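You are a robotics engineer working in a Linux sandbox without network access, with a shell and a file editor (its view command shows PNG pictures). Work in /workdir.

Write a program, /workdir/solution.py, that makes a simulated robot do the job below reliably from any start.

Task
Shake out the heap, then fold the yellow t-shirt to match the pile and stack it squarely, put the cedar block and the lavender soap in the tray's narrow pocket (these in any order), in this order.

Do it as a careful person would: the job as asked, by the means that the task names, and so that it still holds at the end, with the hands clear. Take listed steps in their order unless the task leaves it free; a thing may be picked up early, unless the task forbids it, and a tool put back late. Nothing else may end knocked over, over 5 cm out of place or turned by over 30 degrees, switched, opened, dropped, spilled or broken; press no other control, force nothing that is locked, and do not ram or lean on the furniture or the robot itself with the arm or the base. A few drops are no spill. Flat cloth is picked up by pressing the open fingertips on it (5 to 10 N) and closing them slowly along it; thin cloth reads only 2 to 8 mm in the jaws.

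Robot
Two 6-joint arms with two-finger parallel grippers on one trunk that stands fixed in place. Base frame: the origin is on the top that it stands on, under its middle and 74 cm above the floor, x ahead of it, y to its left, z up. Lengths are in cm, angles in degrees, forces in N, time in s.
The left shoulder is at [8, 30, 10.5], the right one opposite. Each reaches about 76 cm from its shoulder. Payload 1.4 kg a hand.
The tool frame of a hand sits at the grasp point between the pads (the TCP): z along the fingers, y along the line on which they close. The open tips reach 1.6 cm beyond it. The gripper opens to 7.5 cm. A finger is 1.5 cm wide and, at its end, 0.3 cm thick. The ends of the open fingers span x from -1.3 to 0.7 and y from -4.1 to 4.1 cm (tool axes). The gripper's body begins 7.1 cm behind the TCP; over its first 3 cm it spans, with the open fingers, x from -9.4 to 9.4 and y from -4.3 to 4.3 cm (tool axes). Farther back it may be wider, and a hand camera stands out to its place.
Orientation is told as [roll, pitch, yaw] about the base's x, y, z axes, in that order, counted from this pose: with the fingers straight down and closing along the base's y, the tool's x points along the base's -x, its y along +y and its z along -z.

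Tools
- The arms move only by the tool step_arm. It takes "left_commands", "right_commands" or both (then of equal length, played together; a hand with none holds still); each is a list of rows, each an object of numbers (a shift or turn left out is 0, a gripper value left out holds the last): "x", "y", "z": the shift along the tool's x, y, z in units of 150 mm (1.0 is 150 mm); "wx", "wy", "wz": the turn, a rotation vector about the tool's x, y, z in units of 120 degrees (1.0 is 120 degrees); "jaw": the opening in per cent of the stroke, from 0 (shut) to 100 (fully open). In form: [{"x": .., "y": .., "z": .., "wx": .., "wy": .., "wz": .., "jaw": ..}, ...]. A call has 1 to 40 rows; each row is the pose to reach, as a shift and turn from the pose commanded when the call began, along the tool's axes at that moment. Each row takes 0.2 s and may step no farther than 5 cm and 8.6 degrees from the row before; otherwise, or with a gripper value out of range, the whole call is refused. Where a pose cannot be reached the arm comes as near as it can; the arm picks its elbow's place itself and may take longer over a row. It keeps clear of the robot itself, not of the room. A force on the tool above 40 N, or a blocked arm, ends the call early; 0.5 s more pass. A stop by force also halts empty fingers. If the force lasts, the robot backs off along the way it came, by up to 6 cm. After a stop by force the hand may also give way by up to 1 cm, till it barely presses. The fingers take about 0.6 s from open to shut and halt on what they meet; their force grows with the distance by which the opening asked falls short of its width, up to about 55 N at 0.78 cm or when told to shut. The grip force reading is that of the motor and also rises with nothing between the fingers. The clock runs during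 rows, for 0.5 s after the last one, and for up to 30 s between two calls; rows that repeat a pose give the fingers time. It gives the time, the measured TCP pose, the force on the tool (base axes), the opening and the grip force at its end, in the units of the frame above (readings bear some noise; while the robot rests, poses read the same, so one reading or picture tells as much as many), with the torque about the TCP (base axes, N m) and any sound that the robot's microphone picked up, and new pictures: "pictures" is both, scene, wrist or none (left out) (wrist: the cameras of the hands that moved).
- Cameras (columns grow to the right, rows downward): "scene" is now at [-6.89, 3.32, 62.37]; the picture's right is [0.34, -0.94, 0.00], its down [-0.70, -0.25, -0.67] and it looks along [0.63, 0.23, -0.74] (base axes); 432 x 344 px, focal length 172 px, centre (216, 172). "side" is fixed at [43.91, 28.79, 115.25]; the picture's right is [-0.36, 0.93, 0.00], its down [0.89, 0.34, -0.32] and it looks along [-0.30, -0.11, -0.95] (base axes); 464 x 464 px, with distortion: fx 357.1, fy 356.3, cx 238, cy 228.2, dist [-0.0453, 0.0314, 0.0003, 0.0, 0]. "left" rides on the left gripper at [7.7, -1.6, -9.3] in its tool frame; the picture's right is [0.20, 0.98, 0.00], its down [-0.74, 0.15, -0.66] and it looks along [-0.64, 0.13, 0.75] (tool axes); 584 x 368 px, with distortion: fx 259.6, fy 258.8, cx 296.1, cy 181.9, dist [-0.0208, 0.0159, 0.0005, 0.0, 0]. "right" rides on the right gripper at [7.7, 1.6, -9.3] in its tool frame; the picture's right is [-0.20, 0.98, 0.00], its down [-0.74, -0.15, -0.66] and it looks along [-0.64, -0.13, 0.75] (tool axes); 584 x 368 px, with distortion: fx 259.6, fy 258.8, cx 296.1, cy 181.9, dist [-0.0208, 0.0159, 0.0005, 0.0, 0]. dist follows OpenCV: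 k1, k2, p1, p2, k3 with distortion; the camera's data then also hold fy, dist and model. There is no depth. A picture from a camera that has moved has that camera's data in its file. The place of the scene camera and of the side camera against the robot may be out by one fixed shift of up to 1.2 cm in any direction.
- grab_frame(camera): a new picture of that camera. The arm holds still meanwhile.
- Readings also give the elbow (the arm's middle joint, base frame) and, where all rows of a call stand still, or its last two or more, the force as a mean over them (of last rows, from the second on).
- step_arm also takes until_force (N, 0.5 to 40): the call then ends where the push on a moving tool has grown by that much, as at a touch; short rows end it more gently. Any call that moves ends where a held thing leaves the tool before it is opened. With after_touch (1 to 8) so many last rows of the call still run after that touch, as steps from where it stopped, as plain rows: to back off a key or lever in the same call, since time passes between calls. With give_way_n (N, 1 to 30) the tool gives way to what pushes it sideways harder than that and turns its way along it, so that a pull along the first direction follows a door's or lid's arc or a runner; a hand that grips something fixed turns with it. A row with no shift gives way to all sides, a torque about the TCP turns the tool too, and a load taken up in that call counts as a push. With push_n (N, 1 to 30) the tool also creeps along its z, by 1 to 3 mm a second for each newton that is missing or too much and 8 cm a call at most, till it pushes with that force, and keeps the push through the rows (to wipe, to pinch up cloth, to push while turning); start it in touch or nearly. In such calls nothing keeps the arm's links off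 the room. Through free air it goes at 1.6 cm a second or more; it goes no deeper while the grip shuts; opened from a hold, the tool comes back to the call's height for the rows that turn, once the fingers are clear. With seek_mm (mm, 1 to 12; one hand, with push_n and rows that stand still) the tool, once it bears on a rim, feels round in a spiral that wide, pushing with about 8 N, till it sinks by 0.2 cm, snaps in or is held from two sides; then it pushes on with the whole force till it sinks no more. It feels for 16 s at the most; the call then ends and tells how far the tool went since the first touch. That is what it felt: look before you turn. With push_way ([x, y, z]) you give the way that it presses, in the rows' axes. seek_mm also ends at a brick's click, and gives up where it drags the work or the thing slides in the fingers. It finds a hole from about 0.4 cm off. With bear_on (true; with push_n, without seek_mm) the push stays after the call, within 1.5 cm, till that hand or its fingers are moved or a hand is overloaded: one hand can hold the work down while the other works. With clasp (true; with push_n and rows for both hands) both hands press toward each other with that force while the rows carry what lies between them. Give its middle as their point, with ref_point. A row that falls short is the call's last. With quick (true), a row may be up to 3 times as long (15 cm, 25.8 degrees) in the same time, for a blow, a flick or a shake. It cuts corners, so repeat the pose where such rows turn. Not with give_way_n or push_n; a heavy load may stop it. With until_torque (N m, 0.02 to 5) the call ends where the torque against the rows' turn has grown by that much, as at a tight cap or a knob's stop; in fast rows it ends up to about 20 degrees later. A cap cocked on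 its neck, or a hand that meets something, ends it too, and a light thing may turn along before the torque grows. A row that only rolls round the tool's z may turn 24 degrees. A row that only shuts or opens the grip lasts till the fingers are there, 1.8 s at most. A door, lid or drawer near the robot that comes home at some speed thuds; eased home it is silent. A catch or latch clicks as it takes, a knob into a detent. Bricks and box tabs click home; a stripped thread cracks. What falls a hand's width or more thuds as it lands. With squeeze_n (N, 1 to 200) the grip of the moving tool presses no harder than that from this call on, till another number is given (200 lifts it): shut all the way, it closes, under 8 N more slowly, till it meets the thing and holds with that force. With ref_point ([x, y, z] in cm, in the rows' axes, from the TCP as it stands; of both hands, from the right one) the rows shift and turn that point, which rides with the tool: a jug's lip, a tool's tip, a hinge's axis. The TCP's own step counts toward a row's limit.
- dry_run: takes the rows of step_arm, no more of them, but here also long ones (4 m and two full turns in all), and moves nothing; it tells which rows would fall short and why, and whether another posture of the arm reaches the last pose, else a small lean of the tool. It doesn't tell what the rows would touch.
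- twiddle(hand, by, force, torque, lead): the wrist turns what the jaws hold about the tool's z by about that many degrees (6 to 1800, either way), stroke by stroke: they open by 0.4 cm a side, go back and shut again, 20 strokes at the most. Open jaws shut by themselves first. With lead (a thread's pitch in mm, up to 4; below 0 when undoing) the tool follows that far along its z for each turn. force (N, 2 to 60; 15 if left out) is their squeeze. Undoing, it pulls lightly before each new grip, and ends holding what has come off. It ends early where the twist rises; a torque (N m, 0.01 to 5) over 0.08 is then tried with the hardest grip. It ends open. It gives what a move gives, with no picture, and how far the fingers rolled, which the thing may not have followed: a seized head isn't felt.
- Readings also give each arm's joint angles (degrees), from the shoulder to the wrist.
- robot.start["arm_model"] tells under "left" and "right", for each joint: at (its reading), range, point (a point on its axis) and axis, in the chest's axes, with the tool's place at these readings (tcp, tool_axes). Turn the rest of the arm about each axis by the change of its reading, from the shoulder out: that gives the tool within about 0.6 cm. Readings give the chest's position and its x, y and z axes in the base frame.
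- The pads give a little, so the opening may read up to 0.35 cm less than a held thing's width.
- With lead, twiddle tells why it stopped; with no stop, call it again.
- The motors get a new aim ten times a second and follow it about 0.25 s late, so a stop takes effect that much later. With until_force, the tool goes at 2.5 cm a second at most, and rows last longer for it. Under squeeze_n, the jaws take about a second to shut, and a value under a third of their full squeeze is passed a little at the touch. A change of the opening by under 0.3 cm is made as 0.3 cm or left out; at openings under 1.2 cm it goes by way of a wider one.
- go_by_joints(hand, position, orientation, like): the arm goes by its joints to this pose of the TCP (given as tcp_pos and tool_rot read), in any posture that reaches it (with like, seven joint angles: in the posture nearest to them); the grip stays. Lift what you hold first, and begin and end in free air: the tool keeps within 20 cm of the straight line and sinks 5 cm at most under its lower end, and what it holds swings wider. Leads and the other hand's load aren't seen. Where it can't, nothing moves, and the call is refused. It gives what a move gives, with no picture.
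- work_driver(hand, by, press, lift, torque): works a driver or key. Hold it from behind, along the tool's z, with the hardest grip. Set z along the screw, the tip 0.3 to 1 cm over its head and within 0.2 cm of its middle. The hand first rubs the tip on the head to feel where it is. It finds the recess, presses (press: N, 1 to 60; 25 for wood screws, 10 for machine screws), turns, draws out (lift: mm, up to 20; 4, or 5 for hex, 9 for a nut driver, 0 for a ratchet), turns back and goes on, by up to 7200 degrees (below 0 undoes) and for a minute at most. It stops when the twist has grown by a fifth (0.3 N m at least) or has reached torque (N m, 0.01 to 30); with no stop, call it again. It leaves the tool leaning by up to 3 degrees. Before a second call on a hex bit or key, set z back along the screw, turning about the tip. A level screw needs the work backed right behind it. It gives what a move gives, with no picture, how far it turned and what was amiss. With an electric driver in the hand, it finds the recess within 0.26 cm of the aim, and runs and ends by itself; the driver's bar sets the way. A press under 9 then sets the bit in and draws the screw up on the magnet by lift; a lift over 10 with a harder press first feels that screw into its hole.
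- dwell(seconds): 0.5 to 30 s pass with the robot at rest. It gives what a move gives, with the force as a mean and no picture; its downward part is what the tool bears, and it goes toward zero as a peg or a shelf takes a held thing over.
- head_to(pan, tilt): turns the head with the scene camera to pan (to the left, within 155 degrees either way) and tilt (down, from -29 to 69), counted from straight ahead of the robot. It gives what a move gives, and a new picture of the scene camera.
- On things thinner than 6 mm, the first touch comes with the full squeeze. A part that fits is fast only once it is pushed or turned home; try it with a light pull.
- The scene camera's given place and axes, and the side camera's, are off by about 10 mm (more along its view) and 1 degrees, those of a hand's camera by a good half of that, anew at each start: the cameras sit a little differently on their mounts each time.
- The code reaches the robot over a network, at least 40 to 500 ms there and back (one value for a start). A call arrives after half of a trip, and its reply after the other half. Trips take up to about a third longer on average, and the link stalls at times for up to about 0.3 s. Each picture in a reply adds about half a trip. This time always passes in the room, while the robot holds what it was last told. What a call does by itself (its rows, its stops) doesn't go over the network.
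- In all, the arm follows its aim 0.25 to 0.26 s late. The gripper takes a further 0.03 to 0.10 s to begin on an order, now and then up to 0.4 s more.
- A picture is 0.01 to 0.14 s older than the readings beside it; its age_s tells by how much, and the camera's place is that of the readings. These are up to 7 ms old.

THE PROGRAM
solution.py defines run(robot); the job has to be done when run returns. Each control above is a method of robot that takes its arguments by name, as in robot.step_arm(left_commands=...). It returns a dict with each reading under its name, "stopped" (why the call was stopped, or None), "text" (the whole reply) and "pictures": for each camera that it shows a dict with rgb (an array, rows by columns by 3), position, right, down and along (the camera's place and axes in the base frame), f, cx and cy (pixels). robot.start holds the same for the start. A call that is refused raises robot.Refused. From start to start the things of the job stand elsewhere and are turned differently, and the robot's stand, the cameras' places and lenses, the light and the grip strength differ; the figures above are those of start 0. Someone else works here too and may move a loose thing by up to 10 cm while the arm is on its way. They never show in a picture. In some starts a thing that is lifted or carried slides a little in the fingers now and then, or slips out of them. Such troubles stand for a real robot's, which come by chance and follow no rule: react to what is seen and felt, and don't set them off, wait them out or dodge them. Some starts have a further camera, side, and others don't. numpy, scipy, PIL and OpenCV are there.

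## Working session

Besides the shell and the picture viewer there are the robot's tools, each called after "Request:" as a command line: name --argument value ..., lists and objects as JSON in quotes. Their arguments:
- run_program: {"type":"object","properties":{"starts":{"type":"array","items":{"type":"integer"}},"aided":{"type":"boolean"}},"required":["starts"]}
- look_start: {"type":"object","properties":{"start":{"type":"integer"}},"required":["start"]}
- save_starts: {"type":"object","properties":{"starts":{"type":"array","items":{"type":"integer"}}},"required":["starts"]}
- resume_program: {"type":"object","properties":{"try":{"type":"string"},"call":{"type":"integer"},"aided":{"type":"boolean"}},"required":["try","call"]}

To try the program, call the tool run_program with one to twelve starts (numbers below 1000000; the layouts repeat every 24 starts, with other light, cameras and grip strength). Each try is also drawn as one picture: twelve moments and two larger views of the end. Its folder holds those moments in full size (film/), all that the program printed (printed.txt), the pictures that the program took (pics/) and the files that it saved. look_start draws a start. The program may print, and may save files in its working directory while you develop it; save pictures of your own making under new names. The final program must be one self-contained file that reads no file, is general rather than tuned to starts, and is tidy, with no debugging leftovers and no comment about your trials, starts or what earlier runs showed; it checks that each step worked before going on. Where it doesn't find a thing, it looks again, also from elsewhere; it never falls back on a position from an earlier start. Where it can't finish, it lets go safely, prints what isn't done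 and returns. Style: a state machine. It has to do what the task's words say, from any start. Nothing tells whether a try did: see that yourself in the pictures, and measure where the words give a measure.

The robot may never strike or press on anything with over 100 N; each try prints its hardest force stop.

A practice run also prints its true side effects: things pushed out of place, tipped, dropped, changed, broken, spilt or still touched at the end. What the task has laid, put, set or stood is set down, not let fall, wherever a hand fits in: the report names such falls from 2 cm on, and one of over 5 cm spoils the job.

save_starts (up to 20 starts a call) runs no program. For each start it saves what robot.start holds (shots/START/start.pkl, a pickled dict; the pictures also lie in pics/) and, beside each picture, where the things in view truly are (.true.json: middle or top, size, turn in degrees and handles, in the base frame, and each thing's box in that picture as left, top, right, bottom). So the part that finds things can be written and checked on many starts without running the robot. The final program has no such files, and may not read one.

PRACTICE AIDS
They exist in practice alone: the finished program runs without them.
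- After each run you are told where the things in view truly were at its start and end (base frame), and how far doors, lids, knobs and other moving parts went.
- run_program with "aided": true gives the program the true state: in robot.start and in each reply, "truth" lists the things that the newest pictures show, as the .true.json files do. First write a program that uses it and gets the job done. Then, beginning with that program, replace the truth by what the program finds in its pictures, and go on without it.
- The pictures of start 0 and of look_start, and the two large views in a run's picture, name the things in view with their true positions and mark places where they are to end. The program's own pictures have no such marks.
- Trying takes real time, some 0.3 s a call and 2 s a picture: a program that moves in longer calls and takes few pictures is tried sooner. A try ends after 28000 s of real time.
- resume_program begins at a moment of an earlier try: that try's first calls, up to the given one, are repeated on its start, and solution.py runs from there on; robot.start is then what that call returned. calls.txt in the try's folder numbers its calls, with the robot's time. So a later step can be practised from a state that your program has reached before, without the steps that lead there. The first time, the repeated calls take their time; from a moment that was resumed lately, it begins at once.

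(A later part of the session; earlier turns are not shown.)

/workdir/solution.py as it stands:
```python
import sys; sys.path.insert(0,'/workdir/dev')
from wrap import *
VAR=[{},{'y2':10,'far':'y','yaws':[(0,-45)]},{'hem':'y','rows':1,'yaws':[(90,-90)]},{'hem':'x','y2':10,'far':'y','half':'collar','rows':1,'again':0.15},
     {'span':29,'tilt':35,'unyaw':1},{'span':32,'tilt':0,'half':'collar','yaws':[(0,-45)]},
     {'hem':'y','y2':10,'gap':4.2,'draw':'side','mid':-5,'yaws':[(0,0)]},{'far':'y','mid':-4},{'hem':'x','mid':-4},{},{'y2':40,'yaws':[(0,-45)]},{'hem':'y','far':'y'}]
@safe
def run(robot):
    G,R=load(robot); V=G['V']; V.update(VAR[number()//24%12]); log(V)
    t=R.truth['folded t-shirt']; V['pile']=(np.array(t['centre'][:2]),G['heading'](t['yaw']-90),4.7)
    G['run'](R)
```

```bash
cd /workdir; wc -l src/*.py dev/*.py solution.py
```

```text
   40 src/a_head.py
  157 src/b_see.py
   36 src/c_shape.py
  180 src/d_move.py
  360 src/e_job.py
   31 dev/cam.py
   80 dev/exp009.py
   64 dev/kin.py
   90 dev/lib.py
   45 dev/mock.py
   51 dev/mock2.py
   69 dev/mot.py
   11 dev/orth.py
   18 dev/ov.py
    8 dev/pics.py
   17 dev/sheet.py
   14 dev/t_cal.py
   14 dev/t_tip.py
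   14 dev/t_wrist.py
   44 dev/wrap.py
   10 solution.py
 1353 total
```

```bash
cd /workdir; cat src/a_head.py src/b_see.py src/c_shape.py
```

```text
"""Shake out and fold the yellow t-shirt, stack it on the pile, then stow the block and the soap.

Lengths are in cm and angles in degrees, in the robot's base frame.
"""
import cv2
import numpy as np
from scipy import ndimage
from scipy.optimize import least_squares
from scipy.spatial.transform import Rotation, Slerp

HANDS = ("left", "right")
SIDE = {"left": 1, "right": -1}


class Trouble(Exception):
    """A step did not give the result that the next one needs."""


def vec(*values):
    return np.array(values, float)


def unit(v):
    return np.asarray(v, float) / (np.linalg.norm(v) + 1e-9)


def bearing(v):
    return float(np.degrees(np.arctan2(v[1], v[0])))


def heading(angle):
    return vec(np.cos(np.radians(angle)), np.sin(np.radians(angle)))


def left_of(v):
    return vec(-v[1], v[0])


def wrapped(angle, period=360):
    return (angle + period / 2) % period - period / 2


# ---------------------------------------------------------------- pictures

# Colours as (log red/green, log blue/green), counted from the table's own colour.
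TINTS = {"shirt": (0.29, -0.57), "block": (0.58, -0.15), "soap": (0.19, 0.33), "pile": (0.23, 0.38)}
PLATE_X, PLATE_Y, PLATE_Z = (2.6, 9.3), 20.0, 0.2     # inner ends of the arms' mounting plates


class Picture:
    """A camera picture with its pose; `mount` is a correction (shift, turn) in the camera's axes."""

    def __init__(self, data, mount=np.zeros(6)):
        self.data = data
        axes = np.array([data["right"], data["down"], data["along"]], float).T
        self.position = np.array(data["position"], float) + axes @ mount[:3]
        self.axes = axes @ Rotation.from_rotvec(np.radians(mount[3:])).as_matrix()
        self.matrix = np.array([[data["f"], 0, data["cx"]], [0, data.get("fy", data["f"]), data["cy"]], [0, 0, 1]])
        self.distortion = np.array(data.get("dist", np.zeros(5)), float)

    def pixels(self, points):
        x, y, z = np.moveaxis((np.asarray(points, float) - self.position) @ self.axes, -1, 0)
        z = np.maximum(z, 1e-3)
        x, y = np.clip(x / z, -3, 3), np.clip(y / z, -3, 3)
        k1, k2, p1, p2, k3 = self.distortion
        r = x * x + y * y
        gain = 1 + r * (k1 + r * (k2 + r * k3))
        x, y = x * gain + 2 * p1 * x * y + p2 * (r + 2 * x * x), y * gain + p1 * (r + 2 * y * y) + 2 * p2 * x * y
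        return np.stack([x, y], -1) * self.matrix.diagonal()[:2] + self.matrix[:2, 2]

    def rays(self, pixels):
        flat = cv2.undistortPoints(np.array(pixels, float).reshape(-1, 1, 2), self.matrix, self.distortion)[:, 0]
        return np.c_[flat, np.ones(len(flat))] @ self.axes.T

    def places(self, pixels, z):
        rays = self.rays(pixels)
        return self.position[:2] + rays[:, :2] * ((z - self.position[2]) / rays[:, 2])[:, None]


class Plan:
    """A picture redrawn from above on the level z: rows run along x, columns along y."""

    def __init__(self, picture, xs, ys, z, table_tint=(0, 0), cell=0.25):
        self.origin, self.cell = vec(xs[0], ys[0]), cell
        self.x, self.y = np.meshgrid(np.arange(*xs, cell), np.arange(*ys, cell), indexing="ij")
        u, v = np.moveaxis(picture.pixels(np.dstack([self.x, self.y, 0 * self.x + z])).astype(np.float32), -1, 0)
        rgb = np.asarray(picture.data["rgb"], np.float32)
        self.seen = (u > 1) & (v > 1) & (u < rgb.shape[1] - 2) & (v < rgb.shape[0] - 2)
        self.rgb = cv2.remap(cv2.GaussianBlur(rgb, (0, 0), 0.5), u, v, cv2.INTER_LINEAR, None, cv2.BORDER_REPLICATE)
        red, self.light, blue = np.moveaxis(np.log(self.rgb + 6), -1, 0)
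        self.red, self.blue = red - self.light - table_tint[0], blue - self.light - table_tint[1]

    def points(self, mask):
        return np.c_[self.x[mask], self.y[mask]]

    def sample(self, field, points):
        cells = np.moveaxis((np.asarray(points, float) - self.origin) / self.cell, -1, 0)
        return ndimage.map_coordinates(np.asarray(field, np.float32), cells, order=1, mode="nearest")

    def smooth(self, field, cm):
        return cv2.GaussianBlur(np.asarray(field, np.float32), (0, 0), cm / self.cell)

    def disc(self, radius):
        return cv2.getStructuringElement(cv2.MORPH_ELLIPSE, (2 * round(radius / self.cell) + 1,) * 2)

    def opened(self, mask, radius):
        return cv2.morphologyEx(mask.astype(np.uint8), cv2.MORPH_OPEN, self.disc(radius)) > 0

    def closed(self, mask, radius):
        return cv2.morphologyEx(mask.astype(np.uint8), cv2.MORPH_CLOSE, self.disc(radius)) > 0

    def area(self, mask):
        return mask.sum() * self.cell ** 2

    def blobs(self, mask, least):
        """The connected parts of a mask that are at least so large, largest first."""
        count, labels, stats, _ = cv2.connectedComponentsWithStats(mask.astype(np.uint8))
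        order = sorted(range(1, count), key=lambda i: -stats[i, cv2.CC_STAT_AREA])
        return [labels == i for i in order if stats[i, cv2.CC_STAT_AREA] * self.cell ** 2 >= least]

    def outline(self, mask):
        contours, _ = cv2.findContours(mask.astype(np.uint8), cv2.RETR_EXTERNAL, cv2.CHAIN_APPROX_NONE)
        return max(contours, key=len)[:, 0, ::-1] * self.cell + self.origin

    def coloured(self, name, share=0.5, spread=22):
        """Where the colour lies at least that share of the way from the table's towards the named one."""
        tint = vec(*TINTS[name])
        along = (self.red * tint[0] + self.blue * tint[1]) / (tint @ tint)
        off = wrapped(np.degrees(np.arctan2(self.blue, self.red)) - bearing(tint))
        return self.seen & (along > share) & (np.abs(off) < spread)

    def greenest(self):
        """The table's colour, where it fills a good part of the plan."""
        red, blue = self.smooth(self.red, 0.5)[self.seen], self.smooth(self.blue, 0.5)[self.seen]
        bare = red < np.percentile(red, 20) + 0.05
        return vec(np.median(red[bare]), np.median(blue[bare]))


def fit_line(u, v, keep=0.7):
    """v = a + b u through the points that agree best; gives (a, b) and those points."""
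    chosen = np.abs(v - np.median(v)) <= np.quantile(np.abs(v - np.median(v)), keep)
    for _ in range(5):
        b, a = np.polyfit(u[chosen], v[chosen], 1)
        miss = np.abs(v - a - b * u)
        chosen = miss <= max(np.quantile(miss, keep), 0.15)
    return (a, b), chosen


def plate_end(picture, tint, side):
    """The pixel of the middle of a mounting plate's inner end."""
    plan = Plan(picture, (-5, 17), sorted((side * 12, side * 32)), PLATE_Z, tint, cell=0.1)
    bare = plan.light - 1.5 * np.clip(plan.red + plan.blue, -0.1, 0.35)
    middle, half = vec(np.mean(PLATE_X), side * PLATE_Y), np.ptp(PLATE_X) / 2
    shifts = np.stack(np.meshgrid(*[np.arange(-4.5, 4.5, 0.1)] * 2), -1).reshape(-1, 1, 2)
    end = [(x, 0) for x in np.linspace(0.6 - half, half - 0.6, 12)]
    edges = [(end, (0, -side))] + [([(s * half, side * y) for y in np.linspace(0.6, 4, 8)], (s, 0)) for s in (1, -1)]
    score = 0
    for points, normal in edges:
        at, step = middle + shifts + points, 0.25 * vec(*normal)
        score = score + np.sqrt(np.maximum((plan.sample(bare, at + step) - plan.sample(bare, at - step)).mean(1), 0))
    return picture.pixels(np.r_[middle + shifts[score.argmax(), 0], PLATE_Z])


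def table_edge(picture, tint, axis, sign, span):
    """Pixels on a straight edge of the table: the front one (axis 0, sign 1) or the right one (1, -1)."""
    plan = Plan(picture, (-16, 76), (-76, 34), 0, tint)
    table = np.hypot(plan.smooth(plan.red, 0.4), plan.smooth(plan.blue, 0.4)) < 0.13
    normal, along = sign * np.eye(2)[axis], np.arange(*span, 0.5)
    lines = np.stack(np.meshgrid(np.arange(28, 70, 0.25), np.arange(-0.07, 0.071, 0.01)), -1).reshape(-1, 2)
    rims = (lines[:, :1] + lines[:, 1:] * along)[..., None] * normal + along[:, None] * np.eye(2)[1 - axis]
    drops = plan.sample(plan.light, rims - 0.7 * normal) - plan.sample(plan.light, rims + 0.7 * normal)
    drops = np.clip(drops, 0, 0.8) * plan.sample(table & plan.seen, rims - 1.5 * normal)
    best = drops.sum(1).argmax()
    rim, steps = rims[best][drops[best] > 0.5 * drops[best].max()], np.arange(-1.2, 1.21, 0.1)
    falls = np.maximum(-np.diff(plan.sample(np.exp(plan.light), rim[:, None] + steps[:, None] * normal)), 0) ** 2
    rim = rim + (falls @ (steps[1:] - 0.05) / (falls.sum(1) + 1e-6))[:, None] * normal
    rim = rim[fit_line(rim[:, 1 - axis], rim[:, axis])[1]]
    return picture.pixels(np.c_[rim, np.zeros(len(rim))])


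def calibrate(data):
    """From a view of the table: the head camera's mounting error, the table's colour, front x and right y."""
    picture = Picture(data)
    tint = Plan(picture, (-6, 32), (-19, 19), 0).greenest()
    ends = [plate_end(picture, tint, side) for side in (1, -1)]
    front, right = table_edge(picture, tint, 0, 1, (-34, 30)), table_edge(picture, tint, 1, -1, (-12, 48))

    def misses(mount):
        trial = Picture(data, mount)
        plates = trial.places(ends, PLATE_Z) - [(np.mean(PLATE_X), side * PLATE_Y) for side in (1, -1)]
        xs, ys = trial.places(front, 0)[:, 0], trial.places(right, 0)[:, 1]
        return np.r_[plates.ravel() / 0.12, (xs - xs.mean()) / (0.04 * len(xs) ** 0.5),
                     (ys - ys.mean()) / (0.06 * len(ys) ** 0.5), mount / [0.7, 0.7, 1.1, 0.7, 0.7, 0.7]]

    mount = least_squares(misses, np.zeros(6)).x
    picture = Picture(data, mount)
    return mount, tint, picture.places(front, 0)[:, 0].mean(), picture.places(right, 0)[:, 1].mean()


# ---------------------------------------------------------------- outlines

def resampled(outline, step=0.25):
    """A closed outline as evenly spaced, lightly smoothed points that run anticlockwise."""
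    if cv2.contourArea(outline.astype(np.float32), oriented=True) < 0:
        outline = outline[::-1]
    ring = ndimage.gaussian_filter1d(outline, 1.2, axis=0, mode="wrap")
    ring = np.vstack([ring, ring[:1]])
    run = np.r_[0, np.cumsum(np.linalg.norm(np.diff(ring, axis=0), axis=1))]
    return np.stack([np.interp(np.arange(0, run[-1], step), run, ring[:, i]) for i in (0, 1)], -1)


def corners(ring, arm=2.5, least=35):
    """The outward corners of a resampled outline: (point, outward direction, bend)."""
    n = int(arm / 0.25)
    before, after = ring - np.roll(ring, n, 0), np.roll(ring, -n, 0) - ring
    bend = wrapped(np.degrees(np.arctan2(after[:, 1], after[:, 0]) - np.arctan2(before[:, 1], before[:, 0])))
    peaks = np.flatnonzero((bend == ndimage.maximum_filter1d(bend, n, mode="wrap")) & (bend > least))
    return [(ring[i], unit(unit(before[i]) - unit(after[i])), bend[i]) for i in peaks]


def opposite_tips(ring, eye):
    """Two sharp corners far apart, left one first. What lies behind a heap counts less: it may be the heap's top."""
    found, middle = corners(ring), ring.mean(0)
    away = unit(middle - eye[:2])

    def merit(a, b):
        behind = sum(max(0, (p - middle) @ away) for p in (a[0], b[0]))
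        return np.linalg.norm(a[0] - b[0]) + 0.06 * (min(a[2], 90) + min(b[2], 90)) - 0.35 * behind

    pairs = [(a, b) for a in found for b in found if a[0][1] > b[0][1] + 6]
    if not pairs:
        raise Trouble("the shirt shows no corners to take")
    return max(pairs, key=lambda pair: merit(*pair))
```

```bash
cd /workdir; cat src/d_move.py
```

```text
# ---------------------------------------------------------------- arms
# A pose is (x, y, z, yaw, pitch, roll). With pitch the fingers point ahead along the yaw's heading and
# both tips stay level; with roll they point to the left of it, along the line on which they close.

DOWN = np.diag([-1.0, 1, -1])
SHOULDER = {hand: vec(6, 30 * SIDE[hand], 10.5) for hand in HANDS}
UPPER_ARM, FOREARM, WRIST, HAND, CRANK = 26.4, 25.22, 7.4, 16.63, 4.4
JOINT_RANGE = vec(-148, -88, 10, -74, 2, -118), vec(173, 118, 161, 101.7, 178, 118)
TIPS = 1.6                                              # how far the fingertips reach beyond the TCP


def pose(place, z, yaw=0.0, pitch=0.0, roll=0.0):
    return vec(place[0], place[1], z, yaw, pitch, roll)


def joint_margin(hand, place, axes):
    """By how many degrees the arm's joints stay inside their range; negative where it cannot reach."""
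    x, z = axes[..., 0], axes[..., 2]
    wrist = place - CRANK * x - HAND * z - SHOULDER[hand]
    swing = np.arctan2(wrist[..., 1], wrist[..., 0])
    cos, sin = np.cos(swing), np.sin(swing)
    dip = wrapped(np.arctan2(z[..., 0] * cos + z[..., 1] * sin, z[..., 2]) - np.pi / 2, 2 * np.pi) + np.pi / 2
    out, up = np.hypot(wrist[..., 0], wrist[..., 1]) - 2 - WRIST * np.sin(dip), wrist[..., 2] - WRIST * np.cos(dip)
    elbow = np.arccos(np.clip((out ** 2 + up ** 2 - UPPER_ARM ** 2 - FOREARM ** 2) / (2 * UPPER_ARM * FOREARM), -1, 1))
    lift = np.arctan2(out, up) - np.arctan2(FOREARM * np.sin(elbow), UPPER_ARM + FOREARM * np.cos(elbow))
    aside = np.pi / 2 + np.arcsin(np.clip(z[..., 1] * cos - z[..., 0] * sin, -1, 1))
    unrolled = np.stack([cos * np.cos(dip), sin * np.cos(dip), -np.sin(dip)], -1)
    roll = np.arctan2((x * np.cross(z, unrolled)).sum(-1), (x * unrolled).sum(-1))
    joints = np.degrees(np.stack([-SIDE[hand] * swing, lift, elbow, dip - lift - elbow, aside, roll], -1))
    return np.minimum(joints - JOINT_RANGE[0], JOINT_RANGE[1] - joints).min(-1)


def plain_axes(poses):
    return Rotation.from_euler("ZYX", np.asarray(poses)[..., 3:] * (1, -1, 1), degrees=True).as_matrix() @ DOWN


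def tool_axes(hand, poses):
    """The tool's axes for each pose, leaning away from the shoulder as far as reaching it takes."""
    away = poses[:, :2] - SHOULDER[hand][:2]
    pivot = np.c_[away[:, 1], -away[:, 0], np.zeros(len(poses))] / np.linalg.norm(away, axis=1)[:, None]
    upright, leans = plain_axes(poses), np.radians(np.arange(0, 110, 3.0))
    trials = Rotation.from_rotvec((pivot[:, None] * leans[:, None]).reshape(-1, 3)).as_matrix()
    spare = joint_margin(hand, poses[:, None, :3], trials.reshape(len(poses), -1, 3, 3) @ upright[:, None]) - 3
    first = np.where((spare >= 0).any(1), (spare >= 0).argmax(1), spare.argmax(1))
    rows, before = np.arange(len(poses)), np.maximum(first - 1, 0)
    back = np.clip(spare[rows, first] / (spare[rows, first] - spare[rows, before] + 1e-9), 0, 1)
    lean = leans[first] - back * (leans[first] - leans[before])
    return Rotation.from_rotvec(pivot * lean[:, None]).as_matrix() @ upright


def row_between(start, end):
    shift = start[1].T @ (end[0] - start[0]) / 15
    turn = np.degrees(Rotation.from_matrix(start[1].T @ end[1]).as_rotvec()) / 120
    return dict(zip(("x", "y", "z", "wx", "wy", "wz"), map(float, np.r_[shift, turn])))


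class Arms:
    """Keeps track of what each hand was last told, since all rows count from that."""

    def __init__(self, robot):
        self.robot, self.reading = robot, robot.start
        self.aim = {hand: self.measured(hand) for hand in HANDS}
        self.pose = {hand: np.r_[self.aim[hand][0], self.reading[hand + "_tool_rot"][2], 0, 0] for hand in HANDS}
        self.unsure = set(HANDS)

    def measured(self, hand):
        axes = Rotation.from_euler("xyz", self.reading[hand + "_tool_rot"], degrees=True).as_matrix() @ DOWN
        return np.array(self.reading[hand + "_tcp_pos"], float), axes

    def opening(self, hand):
        return self.reading[hand + "_opening"]

    def call(self, name, **arguments):
        self.reading = {**self.reading, "stopped": None, **getattr(self.robot, name)(**arguments)}
        return self.reading

    def step(self, rows, **options):
        """Plays one call of (place, axes, jaw) rows for each hand; tells whether it ran to its end."""
        commands = {hand + "_commands": [dict(row_between(self.aim[hand], row), **row[2]) for row in rows[hand]]
                    for hand in rows}
        reply = self.call("step_arm", **commands, **options)
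        whole = not reply["stopped"] and "out of reach" not in reply["text"]
        for hand in rows:
            self.aim[hand] = rows[hand][-1][:2] if whole else self.measured(hand)
            if not whole:
                self.pose[hand] = np.r_[self.aim[hand][0], self.reading[hand + "_tool_rot"][2], 0, 0]
                self.unsure.add(hand)
        return whole

    def settle(self, hand):
        """In free air: sets the hand's aim outright, after a call has left it in doubt."""
        axes = tool_axes(hand, self.pose[hand][None])[0]
        angles = Rotation.from_matrix(axes @ DOWN).as_euler("xyz", degrees=True)
        reply = self.call("go_by_joints", hand=hand, position=self.pose[hand][:3].tolist(), orientation=angles.tolist())
        self.aim[hand] = self.measured(hand) if reply["stopped"] else (self.pose[hand][:3].copy(), axes)
        self.unsure.discard(hand)

    def can_reach(self, ways):
        """Whether the hands can pass through these poses without meeting the robot."""
        commands = {hand + "_commands": [row_between(self.aim[hand], row) for row in
                                         zip(np.array(way)[:, :3], tool_axes(hand, np.array(way)))]
                    for hand, way in ways.items()}
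        return "fall short" not in self.robot.dry_run(**commands)["text"]


class Motion:
    """A way for one or both hands, built leg by leg and then played."""

    def __init__(self, arms, hands):
        self.arms, self.grip, self.quick = arms, {hand: {} for hand in hands}, False
        self.pose = {hand: arms.pose[hand] for hand in hands}
        self.last = {hand: arms.aim[hand] for hand in hands}
        self.rows = {hand: [] for hand in hands}

    def jaw(self, cm, hands=HANDS):
        self.grip.update({hand: {"jaw": float(np.clip(cm / 0.075, 0, 100))} for hand in self.grip if hand in hands})
        return self

    def to(self, poses, speed=24):
        """On to these poses, at so many cm a second at the most."""
        step, turn = speed / 5, np.radians(8.3 if speed < 25 else min(speed / 2.5, 24))
        self.quick |= speed >= 25
        places, turns, effort = {}, {}, 1e-6
        for hand in self.rows:
            way = np.linspace(self.pose[hand], poses.get(hand, self.pose[hand]), 25)
            places[hand] = np.vstack([self.last[hand][0], way[1:, :3]])
            turns[hand] = Rotation.from_matrix(np.concatenate([[self.last[hand][1]], tool_axes(hand, way[1:])]))
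            effort = np.maximum(effort, np.linalg.norm(np.diff(places[hand], axis=0), axis=1) / step)
            effort = np.maximum(effort, (turns[hand][:-1].inv() * turns[hand][1:]).magnitude() / turn)
            self.pose[hand] = way[-1]
        run = np.r_[0, np.cumsum(effort)]
        marks = np.linspace(0, run[-1], int(np.ceil(run[-1])) + 1)[1:]
        for hand in self.rows:
            stops = np.stack([np.interp(marks, run, places[hand][:, i]) for i in range(3)], -1)
            self.rows[hand] += [(*row, self.grip[hand]) for row in zip(stops, Slerp(run, turns[hand])(marks).as_matrix())]
            self.last[hand] = self.rows[hand][-1][:2]
        return self

    def travel(self, poses):
        """On through free air, giving the arms' own shoulders a wide berth."""
        bends = {}
        for hand, end in poses.items():
            start = self.pose[hand]
            share = (SHOULDER[hand][1] - start[1]) / (end[1] - start[1] + 1e-9)
            bend = start + share * (end - start)
            if 0 < share < 1 and bend[0] < 25:
                bends[hand] = np.r_[25, bend[1], max(bend[2], 11), bend[3:]]
        if bends:
            self.to({hand: bends.get(hand, (self.pose[hand] + end) / 2) for hand, end in poses.items()}, 50)
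        return self.to(poses, 50)

    def by(self, x=0.0, y=0.0, z=0.0, speed=24):
        return self.to({hand: self.pose[hand] + (x, y, z, 0, 0, 0) for hand in self.rows}, speed)

    def wait(self, rows):
        """Rows that all but stand still, so that each takes its usual time whatever the fingers do."""
        for hand, (place, axes) in self.last.items():
            self.rows[hand] += [(place + (0, 0, 0.06 * (i % 2)), axes, self.grip[hand]) for i in range(rows - 1, -1, -1)]
        return self

    def shut(self, rows):
        """Fingers that rub on cloth close slowly, and stay where they are when the call ends."""
        for hand, (place, axes) in self.jaw(0).last.items():
            self.rows[hand].append((place, axes, self.grip[hand]))
        return self.wait(rows)

    def play(self, pictures=None, **options):
        """Tells whether the hands got to the end."""
        count = len(next(iter(self.rows.values())))
        if self.quick:
            options["quick"] = True
        self.arms.pose.update(self.pose)
        for first in range(0, count, 40):
            if pictures and first + 40 >= count:
                options["pictures"] = pictures
            if not self.arms.step({hand: rows[first:first + 40] for hand, rows in self.rows.items()}, **options):
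                return False
        return True
```

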